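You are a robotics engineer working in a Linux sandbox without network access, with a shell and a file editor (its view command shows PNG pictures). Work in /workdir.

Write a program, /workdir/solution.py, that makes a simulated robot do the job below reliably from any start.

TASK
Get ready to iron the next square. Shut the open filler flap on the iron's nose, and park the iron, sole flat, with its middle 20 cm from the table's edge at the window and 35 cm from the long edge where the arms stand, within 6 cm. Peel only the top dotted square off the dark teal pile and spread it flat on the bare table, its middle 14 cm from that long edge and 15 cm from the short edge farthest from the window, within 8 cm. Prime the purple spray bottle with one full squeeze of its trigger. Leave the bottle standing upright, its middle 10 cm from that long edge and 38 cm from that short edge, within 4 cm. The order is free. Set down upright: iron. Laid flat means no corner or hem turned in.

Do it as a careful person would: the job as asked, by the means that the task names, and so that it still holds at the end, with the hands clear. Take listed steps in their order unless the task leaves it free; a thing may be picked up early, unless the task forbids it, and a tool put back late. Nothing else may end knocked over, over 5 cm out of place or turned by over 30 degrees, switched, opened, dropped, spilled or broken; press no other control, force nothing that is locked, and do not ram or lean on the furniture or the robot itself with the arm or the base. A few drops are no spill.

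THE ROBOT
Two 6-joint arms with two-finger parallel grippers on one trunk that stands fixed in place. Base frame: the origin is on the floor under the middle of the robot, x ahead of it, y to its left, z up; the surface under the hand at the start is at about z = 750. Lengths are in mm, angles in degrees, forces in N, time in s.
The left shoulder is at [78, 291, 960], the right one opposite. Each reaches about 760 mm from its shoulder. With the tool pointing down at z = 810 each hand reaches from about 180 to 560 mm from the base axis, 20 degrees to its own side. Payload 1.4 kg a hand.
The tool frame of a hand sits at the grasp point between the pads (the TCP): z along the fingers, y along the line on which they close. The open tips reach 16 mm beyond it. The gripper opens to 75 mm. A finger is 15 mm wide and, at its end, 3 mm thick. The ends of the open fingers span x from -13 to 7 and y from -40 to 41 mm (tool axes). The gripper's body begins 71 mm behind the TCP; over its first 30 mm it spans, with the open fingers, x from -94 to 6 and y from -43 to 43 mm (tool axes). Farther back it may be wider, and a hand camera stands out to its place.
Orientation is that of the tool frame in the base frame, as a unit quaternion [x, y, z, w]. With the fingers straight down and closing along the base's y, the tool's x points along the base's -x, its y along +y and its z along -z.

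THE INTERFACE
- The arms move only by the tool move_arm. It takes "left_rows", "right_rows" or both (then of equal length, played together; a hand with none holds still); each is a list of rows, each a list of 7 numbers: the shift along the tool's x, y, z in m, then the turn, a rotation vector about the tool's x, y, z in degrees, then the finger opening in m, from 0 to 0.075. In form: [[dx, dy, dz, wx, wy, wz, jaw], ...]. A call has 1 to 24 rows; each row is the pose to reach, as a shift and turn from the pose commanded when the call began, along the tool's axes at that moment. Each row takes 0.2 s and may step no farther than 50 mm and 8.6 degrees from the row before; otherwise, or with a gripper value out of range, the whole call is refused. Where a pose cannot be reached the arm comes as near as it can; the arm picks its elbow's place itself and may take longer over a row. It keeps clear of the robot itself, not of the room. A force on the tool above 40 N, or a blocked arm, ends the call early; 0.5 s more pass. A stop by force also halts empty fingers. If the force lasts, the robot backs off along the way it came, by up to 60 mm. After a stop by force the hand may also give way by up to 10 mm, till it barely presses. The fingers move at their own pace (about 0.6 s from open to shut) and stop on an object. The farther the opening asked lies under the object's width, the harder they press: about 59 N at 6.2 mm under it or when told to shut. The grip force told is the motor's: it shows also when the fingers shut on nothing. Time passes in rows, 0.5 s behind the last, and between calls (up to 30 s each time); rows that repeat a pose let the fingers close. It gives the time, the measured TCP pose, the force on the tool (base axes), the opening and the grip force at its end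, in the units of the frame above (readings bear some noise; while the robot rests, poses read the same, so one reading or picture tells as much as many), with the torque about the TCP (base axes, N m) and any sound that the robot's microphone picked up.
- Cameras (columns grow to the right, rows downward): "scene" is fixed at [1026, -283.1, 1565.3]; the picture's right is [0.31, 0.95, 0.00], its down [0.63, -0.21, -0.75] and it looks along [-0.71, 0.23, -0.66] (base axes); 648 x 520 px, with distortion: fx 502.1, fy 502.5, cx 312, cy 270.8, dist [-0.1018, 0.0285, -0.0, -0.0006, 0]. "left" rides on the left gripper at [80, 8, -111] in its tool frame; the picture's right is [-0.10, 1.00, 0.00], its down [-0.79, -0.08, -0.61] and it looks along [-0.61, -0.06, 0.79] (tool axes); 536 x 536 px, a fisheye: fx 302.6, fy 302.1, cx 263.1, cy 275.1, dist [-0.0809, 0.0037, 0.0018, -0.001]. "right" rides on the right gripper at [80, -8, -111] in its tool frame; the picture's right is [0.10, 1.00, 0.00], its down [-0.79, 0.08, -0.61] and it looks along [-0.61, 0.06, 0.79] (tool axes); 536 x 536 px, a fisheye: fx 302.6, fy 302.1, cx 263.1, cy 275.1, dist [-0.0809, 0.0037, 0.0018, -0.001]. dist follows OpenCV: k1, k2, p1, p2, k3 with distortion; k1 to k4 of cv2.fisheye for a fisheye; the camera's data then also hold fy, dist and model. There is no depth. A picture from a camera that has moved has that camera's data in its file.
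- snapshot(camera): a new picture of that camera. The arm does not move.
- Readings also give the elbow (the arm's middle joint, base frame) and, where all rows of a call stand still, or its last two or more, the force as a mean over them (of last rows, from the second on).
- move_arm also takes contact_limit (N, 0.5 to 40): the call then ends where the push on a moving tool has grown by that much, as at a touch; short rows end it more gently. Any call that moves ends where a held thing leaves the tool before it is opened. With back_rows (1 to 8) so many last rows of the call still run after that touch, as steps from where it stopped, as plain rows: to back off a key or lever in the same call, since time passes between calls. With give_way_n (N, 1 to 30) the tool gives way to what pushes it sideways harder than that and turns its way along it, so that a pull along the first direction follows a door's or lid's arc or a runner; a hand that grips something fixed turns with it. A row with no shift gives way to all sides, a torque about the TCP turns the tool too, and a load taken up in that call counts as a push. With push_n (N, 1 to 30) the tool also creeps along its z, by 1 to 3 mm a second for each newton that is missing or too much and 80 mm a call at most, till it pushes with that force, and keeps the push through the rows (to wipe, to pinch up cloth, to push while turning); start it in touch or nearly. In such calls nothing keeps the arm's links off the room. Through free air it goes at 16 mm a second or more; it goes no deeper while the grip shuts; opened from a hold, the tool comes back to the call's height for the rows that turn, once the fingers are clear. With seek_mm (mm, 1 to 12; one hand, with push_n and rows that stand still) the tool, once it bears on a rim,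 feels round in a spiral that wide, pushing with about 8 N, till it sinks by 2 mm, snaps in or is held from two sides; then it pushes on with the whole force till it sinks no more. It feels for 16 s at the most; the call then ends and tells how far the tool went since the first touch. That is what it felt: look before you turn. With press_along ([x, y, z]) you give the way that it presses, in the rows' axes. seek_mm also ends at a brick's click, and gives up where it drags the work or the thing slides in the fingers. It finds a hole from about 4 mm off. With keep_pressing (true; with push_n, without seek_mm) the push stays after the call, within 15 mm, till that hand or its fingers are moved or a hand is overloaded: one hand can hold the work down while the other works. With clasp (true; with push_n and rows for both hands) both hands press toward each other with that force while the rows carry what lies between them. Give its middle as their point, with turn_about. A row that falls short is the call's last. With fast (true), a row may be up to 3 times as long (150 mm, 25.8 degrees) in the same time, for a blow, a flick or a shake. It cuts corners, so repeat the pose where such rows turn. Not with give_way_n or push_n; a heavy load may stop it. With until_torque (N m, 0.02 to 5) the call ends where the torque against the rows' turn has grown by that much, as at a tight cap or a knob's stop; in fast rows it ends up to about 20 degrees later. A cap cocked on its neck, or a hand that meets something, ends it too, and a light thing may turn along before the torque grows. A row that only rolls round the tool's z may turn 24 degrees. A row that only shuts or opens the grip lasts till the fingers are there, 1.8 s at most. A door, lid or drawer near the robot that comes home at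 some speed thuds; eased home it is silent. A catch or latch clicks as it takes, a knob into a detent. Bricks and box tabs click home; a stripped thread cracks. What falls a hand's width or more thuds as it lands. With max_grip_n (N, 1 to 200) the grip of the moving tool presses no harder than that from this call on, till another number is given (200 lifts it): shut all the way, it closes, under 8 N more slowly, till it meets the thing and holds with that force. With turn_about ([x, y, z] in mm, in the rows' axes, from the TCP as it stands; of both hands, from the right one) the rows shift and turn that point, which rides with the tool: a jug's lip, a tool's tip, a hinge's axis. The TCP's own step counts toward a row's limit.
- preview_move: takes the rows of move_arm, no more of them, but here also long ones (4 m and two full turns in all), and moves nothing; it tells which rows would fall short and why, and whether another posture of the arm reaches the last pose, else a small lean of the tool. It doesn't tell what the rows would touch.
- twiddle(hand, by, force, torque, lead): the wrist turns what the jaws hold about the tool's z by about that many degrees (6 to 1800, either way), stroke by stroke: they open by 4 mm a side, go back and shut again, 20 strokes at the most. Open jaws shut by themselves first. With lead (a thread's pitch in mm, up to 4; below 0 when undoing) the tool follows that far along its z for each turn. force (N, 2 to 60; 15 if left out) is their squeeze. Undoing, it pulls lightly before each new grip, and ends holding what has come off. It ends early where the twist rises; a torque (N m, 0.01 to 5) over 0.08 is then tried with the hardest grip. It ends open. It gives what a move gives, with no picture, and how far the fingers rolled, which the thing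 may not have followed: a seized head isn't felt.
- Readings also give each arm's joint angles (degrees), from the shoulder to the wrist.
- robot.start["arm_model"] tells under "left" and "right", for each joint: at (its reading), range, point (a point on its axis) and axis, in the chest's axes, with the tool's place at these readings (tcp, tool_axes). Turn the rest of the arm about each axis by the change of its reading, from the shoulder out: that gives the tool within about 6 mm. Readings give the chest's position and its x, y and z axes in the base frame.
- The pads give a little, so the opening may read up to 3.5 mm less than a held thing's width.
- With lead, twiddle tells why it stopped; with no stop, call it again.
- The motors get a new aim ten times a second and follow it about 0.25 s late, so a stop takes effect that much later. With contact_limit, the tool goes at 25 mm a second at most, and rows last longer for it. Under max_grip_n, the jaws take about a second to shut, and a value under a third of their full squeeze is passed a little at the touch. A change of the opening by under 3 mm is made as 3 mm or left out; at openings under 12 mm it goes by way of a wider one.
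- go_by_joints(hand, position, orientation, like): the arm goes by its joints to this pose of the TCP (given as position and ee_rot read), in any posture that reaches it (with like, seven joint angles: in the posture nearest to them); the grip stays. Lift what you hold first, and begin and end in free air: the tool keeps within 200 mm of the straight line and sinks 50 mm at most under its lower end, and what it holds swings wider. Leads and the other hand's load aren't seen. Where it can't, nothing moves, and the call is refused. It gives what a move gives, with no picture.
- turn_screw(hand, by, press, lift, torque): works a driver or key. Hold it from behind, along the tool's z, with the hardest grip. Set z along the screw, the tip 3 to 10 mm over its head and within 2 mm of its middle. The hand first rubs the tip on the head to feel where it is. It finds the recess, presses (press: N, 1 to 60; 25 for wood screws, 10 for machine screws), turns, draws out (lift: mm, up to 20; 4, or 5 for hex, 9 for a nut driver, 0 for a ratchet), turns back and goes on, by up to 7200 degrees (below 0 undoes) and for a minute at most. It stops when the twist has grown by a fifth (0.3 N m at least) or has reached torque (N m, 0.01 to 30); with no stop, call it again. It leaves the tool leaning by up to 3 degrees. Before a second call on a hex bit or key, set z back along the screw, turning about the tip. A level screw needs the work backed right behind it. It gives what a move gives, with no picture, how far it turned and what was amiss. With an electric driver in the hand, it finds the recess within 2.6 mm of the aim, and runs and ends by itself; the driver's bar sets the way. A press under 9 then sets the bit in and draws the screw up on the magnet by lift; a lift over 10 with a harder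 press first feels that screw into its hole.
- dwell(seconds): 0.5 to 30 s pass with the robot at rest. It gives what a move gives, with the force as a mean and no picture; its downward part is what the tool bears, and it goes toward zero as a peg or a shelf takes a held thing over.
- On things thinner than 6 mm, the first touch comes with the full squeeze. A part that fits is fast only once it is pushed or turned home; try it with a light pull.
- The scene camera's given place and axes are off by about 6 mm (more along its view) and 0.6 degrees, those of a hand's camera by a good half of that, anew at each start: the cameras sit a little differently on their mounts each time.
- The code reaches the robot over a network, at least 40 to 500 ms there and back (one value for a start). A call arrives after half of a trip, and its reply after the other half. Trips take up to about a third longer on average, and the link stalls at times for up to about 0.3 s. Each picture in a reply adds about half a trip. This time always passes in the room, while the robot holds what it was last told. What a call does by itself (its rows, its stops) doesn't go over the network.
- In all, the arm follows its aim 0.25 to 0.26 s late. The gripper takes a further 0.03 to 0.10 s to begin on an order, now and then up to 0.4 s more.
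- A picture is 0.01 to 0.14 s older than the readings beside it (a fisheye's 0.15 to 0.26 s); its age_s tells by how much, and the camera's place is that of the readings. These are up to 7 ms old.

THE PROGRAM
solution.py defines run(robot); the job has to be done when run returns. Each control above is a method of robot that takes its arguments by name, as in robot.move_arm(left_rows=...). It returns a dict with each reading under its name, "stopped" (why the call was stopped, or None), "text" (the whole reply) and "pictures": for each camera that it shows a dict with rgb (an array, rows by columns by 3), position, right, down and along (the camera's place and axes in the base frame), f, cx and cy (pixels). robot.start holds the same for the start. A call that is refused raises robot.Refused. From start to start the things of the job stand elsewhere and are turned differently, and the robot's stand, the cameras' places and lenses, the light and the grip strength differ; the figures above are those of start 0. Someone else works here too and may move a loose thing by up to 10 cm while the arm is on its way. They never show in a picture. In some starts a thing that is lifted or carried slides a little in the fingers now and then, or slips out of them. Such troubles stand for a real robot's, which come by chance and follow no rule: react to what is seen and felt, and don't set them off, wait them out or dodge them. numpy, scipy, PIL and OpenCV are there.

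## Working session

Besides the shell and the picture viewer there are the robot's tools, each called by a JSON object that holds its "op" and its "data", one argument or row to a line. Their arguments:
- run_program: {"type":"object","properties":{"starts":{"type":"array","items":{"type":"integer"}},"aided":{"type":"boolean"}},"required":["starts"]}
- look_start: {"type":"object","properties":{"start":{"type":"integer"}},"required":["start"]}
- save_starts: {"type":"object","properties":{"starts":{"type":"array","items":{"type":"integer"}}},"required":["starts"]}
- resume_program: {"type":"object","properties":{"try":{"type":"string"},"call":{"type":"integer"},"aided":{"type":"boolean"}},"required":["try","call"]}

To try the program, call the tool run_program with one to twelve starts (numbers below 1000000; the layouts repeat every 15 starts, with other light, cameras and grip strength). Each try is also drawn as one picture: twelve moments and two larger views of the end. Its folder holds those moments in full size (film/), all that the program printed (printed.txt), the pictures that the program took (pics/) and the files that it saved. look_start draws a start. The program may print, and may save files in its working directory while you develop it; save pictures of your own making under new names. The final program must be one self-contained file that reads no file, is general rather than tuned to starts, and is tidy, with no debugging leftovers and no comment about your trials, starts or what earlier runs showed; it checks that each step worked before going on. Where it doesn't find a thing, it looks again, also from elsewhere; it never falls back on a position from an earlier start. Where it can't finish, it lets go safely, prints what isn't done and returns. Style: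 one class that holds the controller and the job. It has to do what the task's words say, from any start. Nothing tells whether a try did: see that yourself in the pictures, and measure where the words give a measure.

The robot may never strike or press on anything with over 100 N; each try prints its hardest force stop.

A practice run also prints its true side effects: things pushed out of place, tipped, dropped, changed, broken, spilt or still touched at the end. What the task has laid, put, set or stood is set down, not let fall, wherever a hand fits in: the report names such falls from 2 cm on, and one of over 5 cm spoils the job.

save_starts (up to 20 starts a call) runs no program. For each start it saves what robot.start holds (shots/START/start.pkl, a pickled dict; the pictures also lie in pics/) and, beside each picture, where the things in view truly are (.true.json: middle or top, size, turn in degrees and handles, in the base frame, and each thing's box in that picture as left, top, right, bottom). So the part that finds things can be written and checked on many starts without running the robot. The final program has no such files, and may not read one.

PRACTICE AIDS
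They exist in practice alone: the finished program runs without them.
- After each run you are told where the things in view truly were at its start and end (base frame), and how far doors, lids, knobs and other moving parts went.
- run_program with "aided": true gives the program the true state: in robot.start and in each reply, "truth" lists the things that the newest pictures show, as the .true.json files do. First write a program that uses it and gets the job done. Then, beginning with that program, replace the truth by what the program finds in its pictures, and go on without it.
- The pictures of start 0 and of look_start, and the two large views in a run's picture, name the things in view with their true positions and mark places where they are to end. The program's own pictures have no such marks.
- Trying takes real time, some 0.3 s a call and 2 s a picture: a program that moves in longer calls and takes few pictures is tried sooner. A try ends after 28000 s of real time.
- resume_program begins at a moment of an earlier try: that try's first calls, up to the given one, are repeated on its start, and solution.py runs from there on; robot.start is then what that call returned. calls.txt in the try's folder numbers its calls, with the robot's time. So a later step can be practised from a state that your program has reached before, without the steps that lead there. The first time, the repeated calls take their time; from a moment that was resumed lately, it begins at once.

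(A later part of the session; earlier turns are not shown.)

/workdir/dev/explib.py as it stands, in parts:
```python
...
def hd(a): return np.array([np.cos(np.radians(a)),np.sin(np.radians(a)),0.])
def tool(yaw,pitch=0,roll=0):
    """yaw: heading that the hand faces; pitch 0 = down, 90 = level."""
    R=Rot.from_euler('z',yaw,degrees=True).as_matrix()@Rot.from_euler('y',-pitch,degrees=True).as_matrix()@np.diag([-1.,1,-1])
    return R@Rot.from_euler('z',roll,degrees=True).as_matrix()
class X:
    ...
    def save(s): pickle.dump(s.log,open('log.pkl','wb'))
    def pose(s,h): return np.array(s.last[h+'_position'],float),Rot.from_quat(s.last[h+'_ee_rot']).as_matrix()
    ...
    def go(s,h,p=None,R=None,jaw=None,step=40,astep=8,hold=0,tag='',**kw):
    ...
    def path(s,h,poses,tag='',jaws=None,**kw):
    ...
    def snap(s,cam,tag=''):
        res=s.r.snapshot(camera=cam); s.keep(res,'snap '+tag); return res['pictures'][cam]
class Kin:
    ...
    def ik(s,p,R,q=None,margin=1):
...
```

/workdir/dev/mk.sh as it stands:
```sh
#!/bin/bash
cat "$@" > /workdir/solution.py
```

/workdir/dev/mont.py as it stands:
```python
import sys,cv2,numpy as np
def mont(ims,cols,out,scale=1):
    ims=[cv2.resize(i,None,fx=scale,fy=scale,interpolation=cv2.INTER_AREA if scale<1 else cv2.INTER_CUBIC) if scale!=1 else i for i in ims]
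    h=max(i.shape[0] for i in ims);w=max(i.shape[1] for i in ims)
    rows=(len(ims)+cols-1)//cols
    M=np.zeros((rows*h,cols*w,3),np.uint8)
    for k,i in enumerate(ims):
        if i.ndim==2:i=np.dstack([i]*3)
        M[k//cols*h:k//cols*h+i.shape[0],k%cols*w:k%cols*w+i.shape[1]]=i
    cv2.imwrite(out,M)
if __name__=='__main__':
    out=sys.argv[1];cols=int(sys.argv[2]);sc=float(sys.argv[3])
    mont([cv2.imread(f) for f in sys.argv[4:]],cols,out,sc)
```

View /workdir/out/m1.png

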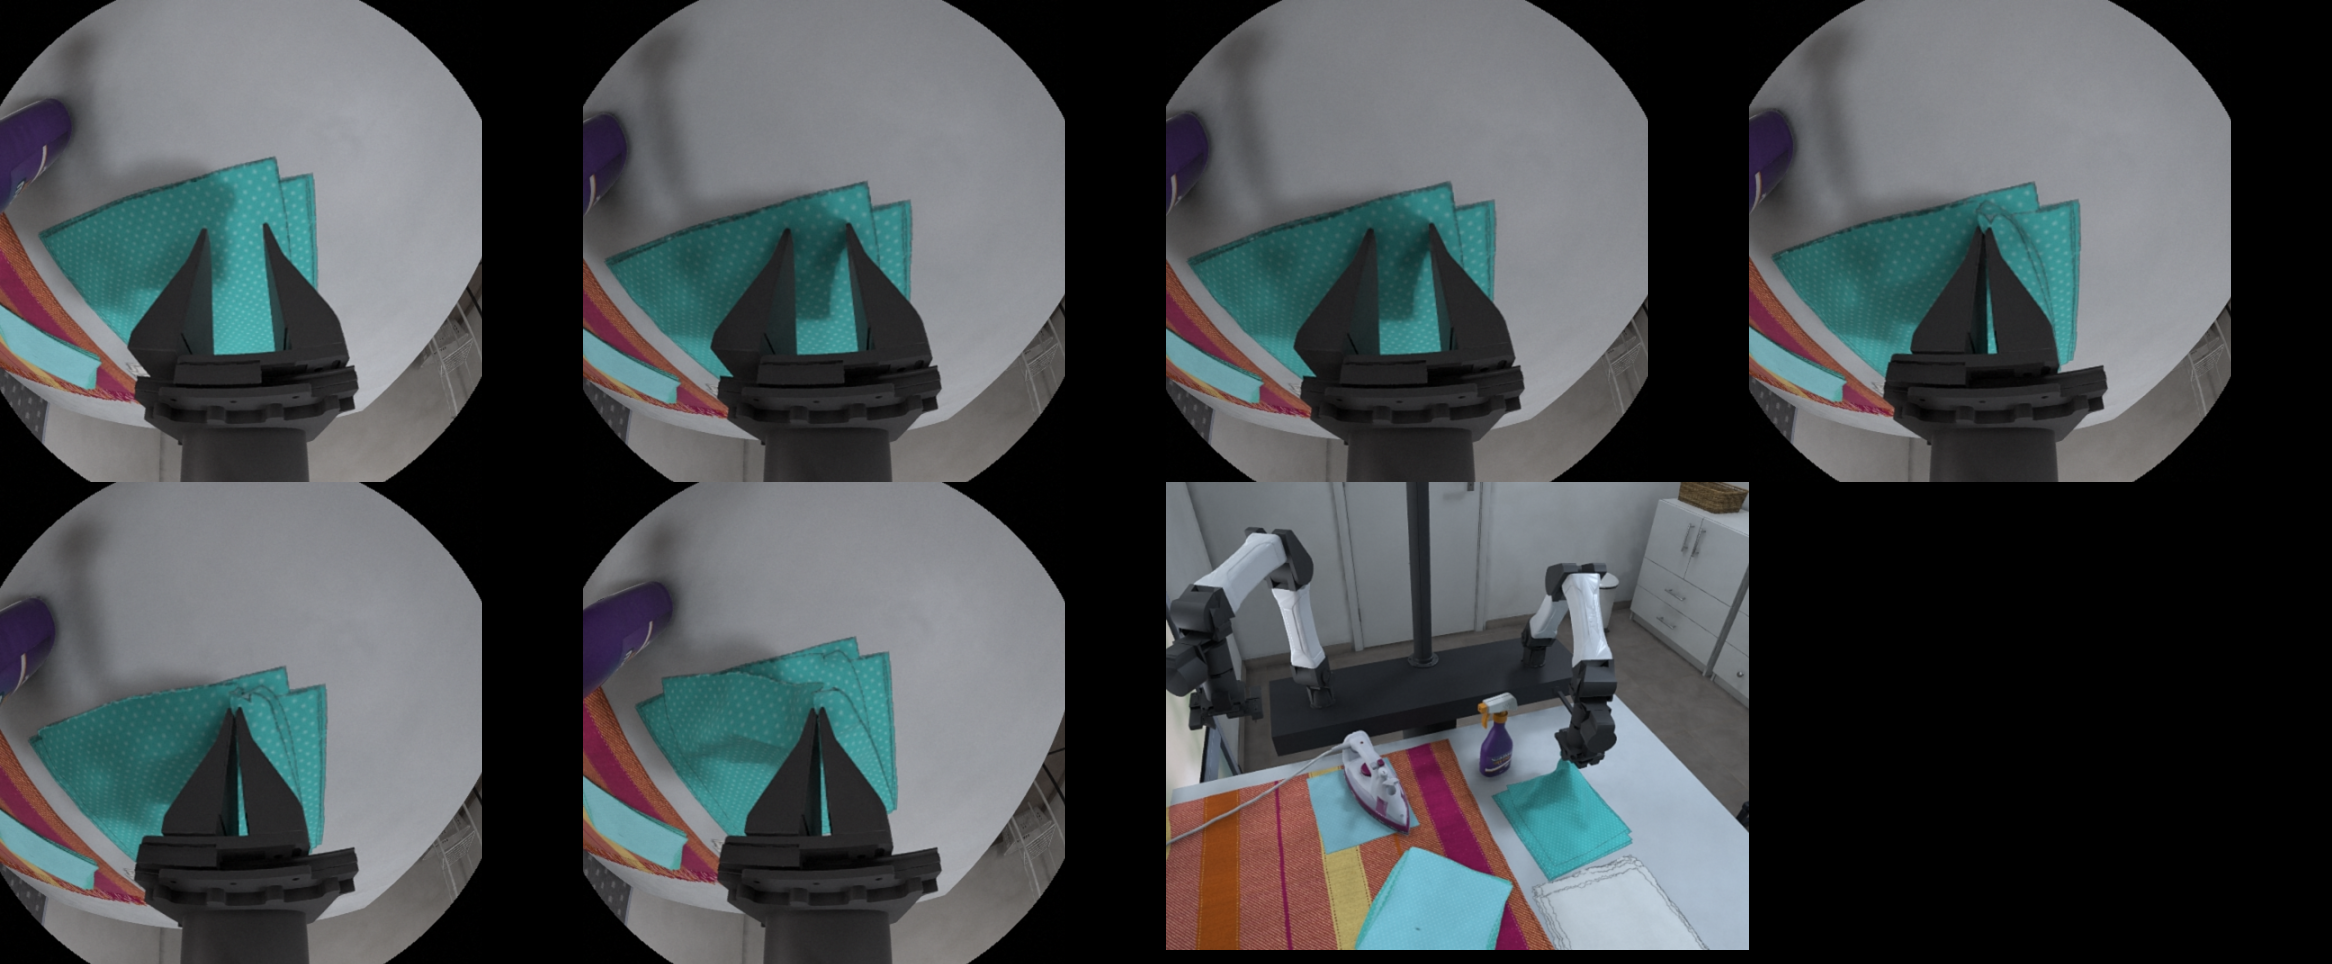

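```bash
cd /workdir; tail -3 runs/003_start0/calls.txt; cat > dev/sq.py <<'E'
def sq(x):
    t=x.truth['top dotted square']; print('TOP',t['centre'],t['own_corners'],t['top_z'],t['lies_open'], 'low:',[(t['centre'][:2],t['top_z'],t['lies_open']) for t in x.log[-1][1]['truth'] if t['name']=='dotted square' and t['top_z']>756])
E
cat > dev/e3.py <<'E'
def run(robot):
    x=X(robot); T=x.truth; x.jaw['left']=0
    R=tool(0)
    x.go('left',[350,280,840],R,step=15,hold=1); x.snap('left'); sq(x)
    x.go('left',[280,390,810],R,step=15,hold=1); x.snap('left'); sq(x); x.snap('scene')
    x.go('left',[240,470,785],R,step=15,hold=1); x.snap('left'); sq(x)
    x.go('left',[235,480,772],R,step=5,hold=1)
    x.go('left',jaw=40,hold=3); x.snap('left'); sq(x)
    x.go('left',[260,470,900],R,step=25,jaw=60,hold=1); x.snap('left'); sq(x)
    x.go('left',[310,430,950],R,step=25,jaw=75,hold=1); x.snap('left'); sq(x)
    x.snap('scene')
    x.save()
E
dev/mk.sh dev/explib.py dev/sq.py dev/e3.py
```

```text
13 16.8 s move_arm
14 17.0 s snapshot
15 17.3 s snapshot
```

{"op": "resume_program", "data": {
  "try": "003_start0",
  "call": 15,
  "aided": true
}}

```text
start 0: the program ran to its end; ended at 34 s after 15 calls; force stops 0; side effects: none; picture: runs/004_start0/film.png
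truly, at the start (base frame, mm): iron filler flap middle [400.0, -196.0, 874.0], turned to 78.2 degrees (shut 0.0, open 100.0); iron middle [334.0, -213.0, 813.0], turned -166.0 degrees; white table top [687.0, -75.0, 750.0], turned -90.0 degrees; top dotted square middle [516.0, 157.0, 755.0], its own corners [[378.0, 244.0, 754.0], [410.0, 43.0, 755.0], [650.0, 68.0, 755.0], [629.0, 275.0, 753.0]], 100% lying open; table front corner top [290.0, 400.0, 750.0], turned -90.0 degrees; small spray bottle trigger middle [333.0, 38.0, 930.0], turned to -0.0 degrees (shut 0.0, open 20.0); small spray bottle middle [327.0, 68.0, 862.0], turned 102.0 degrees; iron steam button middle [339.0, -220.0, 868.0], slid to -0.0 (shut 0.0, open 5.0); iron spray button middle [334.0, -204.0, 868.0], slid to -0.0 (shut 0.0, open 5.0); iron heat dial middle [292.0, -224.0, 815.0], turned to 0.0 degrees (shut 0.0, open 270.0); iron steam knob middle [362.0, -206.0, 867.0], turned to 0.0 degrees (shut 0.0, open 90.0); pale napkin middle [329.0, -264.0, 754.0], its own corners [[208.0, -172.0, 754.0], [220.0, -377.0, 755.0], [451.0, -357.0, 754.0], [436.0, -149.0, 754.0]], 100% lying open; dotted square middle [515.0, 163.0, 753.0], its own corners [[394.0, 265.0, 752.0], [413.0, 37.0, 754.0], [650.0, 62.0, 753.0], [603.0, 286.0, 752.0]], 100% lying open; dotted square middle [517.0, 155.0, 754.0], its own corners [[380.0, 243.0, 753.0], [410.0, 39.0, 754.0], [651.0, 63.0, 754.0], [628.0, 274.0, 752.0]], 100% lying open; dotted square middle [515.0, 162.0, 752.0], its own corners [[394.0, 266.0, 751.0], [417.0, 31.0, 752.0], [653.0, 62.0, 752.0], [598.0, 289.0, 751.0]], 100% lying open; dotted square middle [516.0, 152.0, 752.0], its own corners [[380.0, 243.0, 751.0], [408.0, 29.0, 752.0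], [648.0, 60.0, 751.0], [627.0, 274.0, 751.0]], 100% lying open
truly, at the end (base frame, mm): iron filler flap middle [400.0, -196.0, 874.0], turned to 78.2 degrees (shut 0.0, open 100.0); iron middle [334.0, -213.0, 813.0], turned -166.0 degrees; white table top [687.0, -75.0, 750.0], turned -90.0 degrees; top dotted square middle [323.0, 405.0, 751.0], its own corners [[226.0, 514.0, 771.0], [187.0, 330.0, 751.0], [424.0, 281.0, 750.0], [463.0, 486.0, 750.0]], 100% lying open; table front corner top [290.0, 400.0, 750.0], turned -90.0 degrees; small spray bottle trigger middle [333.0, 38.0, 930.0], turned to -0.0 degrees (shut 0.0, open 20.0); small spray bottle middle [327.0, 68.0, 862.0], turned 102.0 degrees; iron steam button middle [339.0, -220.0, 868.0], slid to -0.0 (shut 0.0, open 5.0); iron spray button middle [334.0, -204.0, 868.0], slid to -0.0 (shut 0.0, open 5.0); iron heat dial middle [292.0, -224.0, 815.0], turned to 0.0 degrees (shut 0.0, open 270.0); iron steam knob middle [362.0, -206.0, 867.0], turned to 0.0 degrees (shut 0.0, open 90.0); pale napkin middle [329.0, -264.0, 754.0], its own corners [[208.0, -172.0, 754.0], [220.0, -377.0, 755.0], [451.0, -357.0, 754.0], [436.0, -149.0, 754.0]], 100% lying open; dotted square middle [515.0, 167.0, 751.0], its own corners [[394.0, 272.0, 750.0], [413.0, 38.0, 751.0], [650.0, 67.0, 751.0], [601.0, 292.0, 750.0]], 100% lying open; dotted square middle [514.0, 164.0, 754.0], its own corners [[395.0, 267.0, 752.0], [411.0, 40.0, 754.0], [648.0, 62.0, 752.0], [604.0, 287.0, 752.0]], 100% lying open; dotted square middle [514.0, 158.0, 755.0], its own corners [[379.0, 239.0, 756.0], [406.0, 43.0, 755.0], [647.0, 67.0, 754.0], [623.0, 277.0, 756.0]], 100% lying open; dotted square middle [515.0, 163.0, 752.0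], its own corners [[394.0, 268.0, 751.0], [415.0, 34.0, 752.0], [651.0, 61.0, 751.0], [598.0, 289.0, 751.0]], 100% lying open
truly, parts that move: iron filler flap turns from 0 (shut) to 100 (open) degrees: 78.2 at the start, 78.2 to 78.2 on the way, 78.2 at the end; small spray bottle trigger turns from 0 (shut) to 20 (open) degrees: -0 at the start, -0 to -0 on the way, -0 at the end; iron steam button slides from 0 (shut) to 5 (open) mm: -0 at the start, -0 to -0 on the way, -0 at the end; iron spray button slides from 0 (shut) to 5 (open) mm: -0 at the start, -0 to -0 on the way, -0 at the end; iron heat dial turns from 0 (shut) to 270 (open) degrees: 0 at the start, 0 to 0 on the way, 0 at the end; iron steam knob turns from 0 (shut) to 90 (open) degrees: 0 at the start, 0 to 0 on the way, 0 at the end
 t 19.5 left p [354.2 279.9 843.9] err [ 4.2 -0.1  3.9] rerr [-0.1 -0.6 -0.1] F [3.0, -0.9, -0.4] w 1.6 58.8 q [3.4, 21.1, 0.0, 111.4, 46.8, 89.9, 3.3] None
TOP [440.0, 231.0, 775.0] [[334.0, 292.0, 838.0], [321.0, 174.0, 752.0], [556.0, 129.0, 756.0], [536.0, 334.0, 750.0]] 839.0 0.78 low: [([514.0, 158.0], 766.0, 1.0)]
 t 22.5 left p [285.6 392.1 813.2] err [5.6 2.1 3.2] rerr [ 0.3 -0.5 -0.1] F [2.9, 0.3, -0.2] w 1.6 59.1 q [-18.8, 15.0, 0.0, 128.4, 35.9, 90.1, -18.9] None
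TOP [370.0, 328.0, 762.0] [[266.0, 405.0, 809.0], [240.0, 264.0, 751.0], [475.0, 212.0, 755.0], [491.0, 420.0, 750.0]] 809.0 0.86 low: [([514.0, 158.0], 758.0, 1.0)]
 t 25.4 left p [244.4 471.6 788.7] err [4.4 1.6 3.7] rerr [ 0.5 -0.7 -0.1] F [-1.3, -2.4, 0.9] w 1.6 58.8 q [-37.0, 18.9, 0.0, 130.4, 29.8, 89.8, -37.1] None
TOP [327.0, 398.0, 755.0] [[225.0, 483.0, 785.0], [194.0, 333.0, 751.0], [429.0, 275.0, 751.0], [460.0, 482.0, 750.0]] 785.0 0.91 low: []
 t 27.4 left p [241.3 483.1 778.2] err [6.3 3.1 6.2] rerr [ 0.7 -1.1 -0.1] F [0.0, -0.7, 1.0] w 1.6 58.6 q [-39.2, 21.2, 0.0, 130.4, 27.0, 89.9, -39.2] None
 t 29.1 left p [240.9 482.7 777.1] err [5.9 2.7 5.1] rerr [ 0.6 -0.9 -0.1] F [0.1, -1.0, 0.1] w 39.7 0.0 q [-39.1, 21.4, 0.0, 130.4, 27.1, 89.9, -39.2] None
TOP [323.0, 405.0, 751.0] [[226.0, 514.0, 771.0], [187.0, 330.0, 751.0], [424.0, 281.0, 750.0], [463.0, 486.0, 750.0]] 771.0 1.0 low: []
 t 31.5 left p [261.2 471.2 899.3] err [ 1.2  1.2 -0.7] rerr [-0.3 -0.5 -0.2] F [-0.3, 0.5, -1.7] w 59.5 0.1 q [-35.2, 8.5, 0.0, 114.0, 57.3, 89.5, -35.4] None
TOP [323.0, 405.0, 751.0] [[226.0, 514.0, 771.0], [187.0, 330.0, 751.0], [424.0, 281.0, 750.0], [463.0, 486.0, 750.0]] 771.0 1.0 low: []
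 t 33.5 left p [311.9 430.8 953.4] err [1.9 0.8 3.4] rerr [-0.1 -1.3 -0.3] F [-4.0, -0.9, -1.7] w 74.6 0.0 q [-24.1, 10.4, 0.0, 99.0, 69.4, 89.4, -24.5] None
TOP [323.0, 405.0, 751.0] [[226.0, 514.0, 771.0], [187.0, 330.0, 751.0], [424.0, 281.0, 750.0], [463.0, 486.0, 750.0]] 771.0 1.0 low: [([514.0, 158.0], 760.0, 1.0)]
```

```bash
cd /workdir; R=runs/004_start0; python3 dev/mont.py out/m1.png 4 0.85 $(ls $R/pics/0*_left.png | tail -n 6) $(ls $R/pics/*scene.png | tail -2)
```

```text
(no output)
```

View /workdir/out/m1.png

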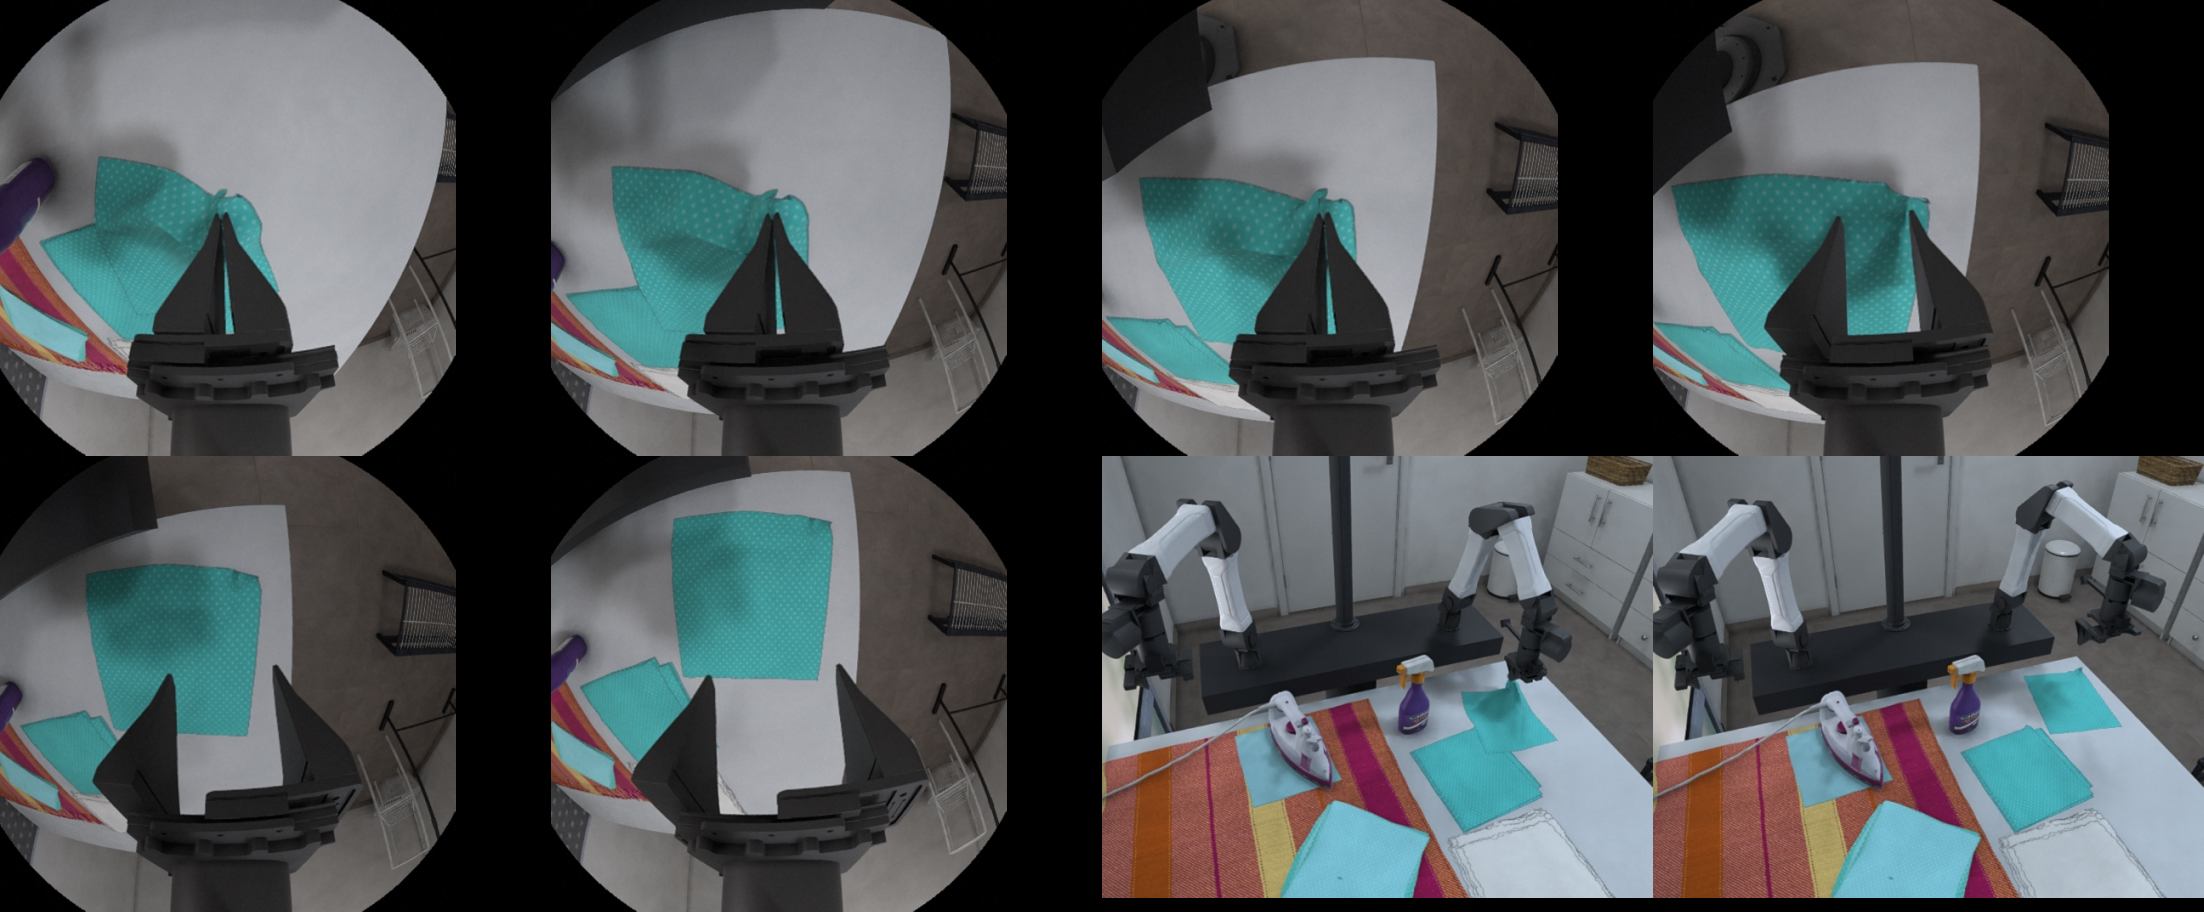

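```bash
cd /workdir; cat > dev/cam.py <<'E'
import numpy as np, cv2, json, pickle
from scipy.spatial.transform import Rotation as Rot
from scipy.optimize import least_squares
np.set_printoptions(precision=2, suppress=True, linewidth=200)
class View:
    def __init__(s,pic):
        s.rgb=pic['rgb']; s.p=np.array(pic['position'],float)
        s.R=Rot.from_matrix(np.c_[pic['right'],pic['down'],pic['along']]).as_matrix()
        s.f=np.array([pic['f'],pic.get('fy',pic['f'])]); s.c=np.array([pic['cx'],pic['cy']]); s.k=np.array(pic.get('dist',[0]*5),float); s.fish=pic.get('model')=='fisheye'
        s.p0=s.p.copy(); s.R0=s.R.copy()
    def proj(s,P,p=None,R=None):
        Q=(np.asarray(P,float)-(s.p if p is None else p))@(s.R if R is None else R); k=s.k
        if s.fish:
            r=np.hypot(Q[...,0],Q[...,1])+1e-9; t=np.arctan2(r,Q[...,2]); t2=t*t
            d=t*(1+t2*(k[0]+t2*(k[1]+t2*(k[2]+t2*k[3])))); d=np.where(t>1.35,9,d)
            u=Q[...,:2]*(d/r)[...,None]
        else:
            z=np.maximum(Q[...,2],1e-3); x=Q[...,0]/z;y=Q[...,1]/z; r2=np.minimum(x*x+y*y,2); g=1+r2*(k[0]+r2*(k[1]+r2*k[4]))
            u=np.stack([x*g+2*k[2]*x*y+k[3]*(r2+2*x*x),y*g+k[2]*(r2+2*y*y)+2*k[3]*x*y],-1)
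        return u*s.f+s.c
    def ray(s,uv,R=None):
        u=(np.asarray(uv,float)-s.c)/s.f; k=s.k
        if s.fish:
            d=np.linalg.norm(u,axis=-1)+1e-9; t=d.copy()
            for _ in range(12):
                t2=t*t; t=d/(1+t2*(k[0]+t2*(k[1]+t2*(k[2]+t2*k[3]))))
            Q=np.concatenate([u*(np.sin(t)/d)[...,None],np.cos(t)[...,None]],-1)
        else:
            sh=u.shape; v=cv2.undistortPoints(u.reshape(-1,1,2),np.eye(3),k).reshape(sh)
            Q=np.concatenate([v,np.ones(sh[:-1]+(1,))],-1); Q/=np.linalg.norm(Q,axis=-1,keepdims=True)
        return Q@(s.R if R is None else R).T
    def hit(s,uv,z):
        d=s.ray(uv); return s.p+d*((z-s.p[2])/d[...,2])[...,None]
    def ortho(s,x0,x1,y0,y1,res,z=753,img=None):
        X,Y=np.meshgrid(np.arange(x0,x1,res),np.arange(y0,y1,res),indexing='ij')
        uv=s.proj(np.stack([X,Y,np.full(X.shape,z)],-1)).astype(np.float32)
        return cv2.remap(s.rgb if img is None else img,uv[...,0],uv[...,1],cv2.INTER_LINEAR)
def load(f):
    d=json.load(open(f[:-4]+'.json')); d['rgb']=cv2.imread(f)[...,::-1].copy(); return View(d)
def save(f,rgb): cv2.imwrite(f,rgb[...,::-1] if rgb.ndim==3 else rgb)
E
cat > dev/t1.py <<'E'
import sys; sys.path.insert(0,'dev')
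from cam import *; from mont import mont
R='runs/002_start0/pics/'
L=pickle.load(open('shots/0/start.pkl','rb'))
T=json.load(open('shots/0/pics/000_scene.true.json'))['things']
pts=[c for t in T if t['name'] in('top dotted square','pale napkin') for c in t['corners']]+[[150,550,750],[150,-700,750]]
ims=[]
for f in ['000_scene','000_right','002_right','009_right','000_left','015_left','018_left','022_left']:
    v=load(R+f+'.png'); o=v.ortho(100,900,-750,600,2.5).copy()
    for p in pts: cv2.drawMarker(o,(int((p[1]+750)/2.5),int((p[0]-100)/2.5)),(255,255,0),cv2.MARKER_CROSS,9)
    ims.append(o[...,::-1])
mont(ims,3,'out/m1.png')
E
python3 dev/t1.py
```

```text
(no output)
```

View /workdir/out/m1.png

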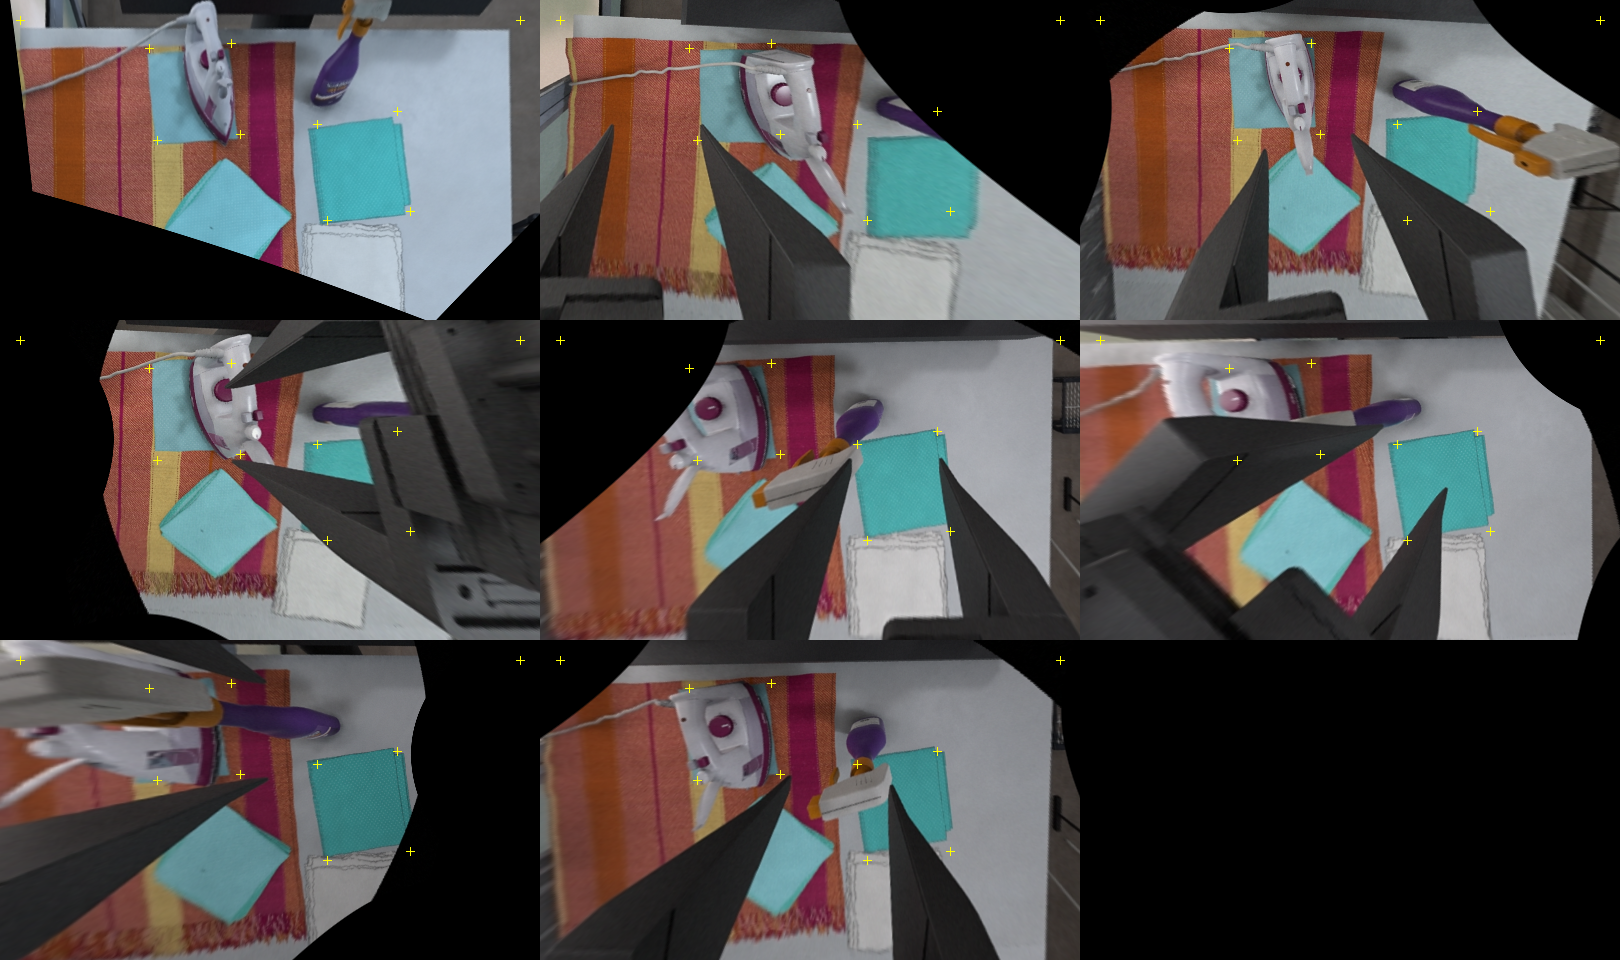

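```bash
cd /workdir; cat > dev/e4.py <<'E'
def run(robot):
    x=X(robot); T=x.truth
    K={h:Kin(robot.start,h) for h in('left','right')}
    def look(h,p,R,tag):
        q,e=K[h].ik(np.array(p,float),R,np.array(x.last[h+'_joint angles'])[Kin.IDX],margin=3)
        if e>1: print('skip',tag,round(e)); return
        x.go(h,p,R,hold=2,tag=tag); x.snap(h,tag)
    ic=np.array(T['iron']['centre']); ia=T['iron']['yaw']+180; b=np.array(T['small spray bottle']['centre']); ba=T['small spray bottle']['yaw']
    at=lambda c,a,f,l,z: np.r_[(c+hd(a)*f+hd(a+90)*l)[:2],z]
    p,_=x.pose('left'); x.go('left',p+[0,0,35],tool(0,15))
    look('left',[330,420,1040],tool(0,15),'sL1')
    look('right',[330,-480,1000],tool(0,5),'sR1')
    look('right',[330,-150,1020],tool(10,10),'sR2')
    look('right',at(ic,ia,-10,0,960),tool(ia,5),'i1')
    look('right',at(ic,ia,60,0,945),tool(ia,5),'i2')
    look('right',at(ic,ia,-35,0,915),tool(ia,0),'i3')
    look('right',at(ic,ia,-35,0,960),tool(ia,5),'i4')
    look('right',at(ic,ia,0,-10,960),tool(ia+(90 if ia<40 else -90),5),'i5')
    look('right',at(ic,ia,0,0,960),tool(ia-90,20),'i6')
    look('right',at(ic,ia,0,110,930),tool(ia-90,20),'i7')
    look('right',at(ic,ia,0,110,850),tool(ia-90,20),'i8')
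    look('right',at(ic,ia,0,110,960),tool(ia-90,20),'i9')
    look('right',[330,-480,1000],tool(0,5),'sR3')
    look('left',[330,200,1040],tool(0,15),'sL2')
    look('left',at(b,0,20,0,1030),tool(-30,10),'b1')
    look('left',at(b,0,0,0,1020),tool(((ba+90)%180)-90,8),'b2')
    look('left',at(b,0,0,0,1040),tool(-60,15),'b3')
    look('left',at(b,-60,-100,0,1030),tool(-60,25),'b4')
    look('left',at(b,-60,-100,0,940),tool(-60,40),'b5')
    look('left',at(b,-60,-75,0,930),tool(-60,50),'b6')
    look('left',at(b,-90,-90,0,930),tool(-90,40),'b7')
    look('left',at(b,-90,-100,0,860),tool(-90,30),'b8')
    look('left',at(b,-90,-150,0,1000),tool(-60,20),'b9')
    look('left',[330,420,1040],tool(0,15),'sL3')
    x.snap('scene')
    x.save()
E
dev/mk.sh dev/explib.py dev/e4.py
```

```text
(no output)
```

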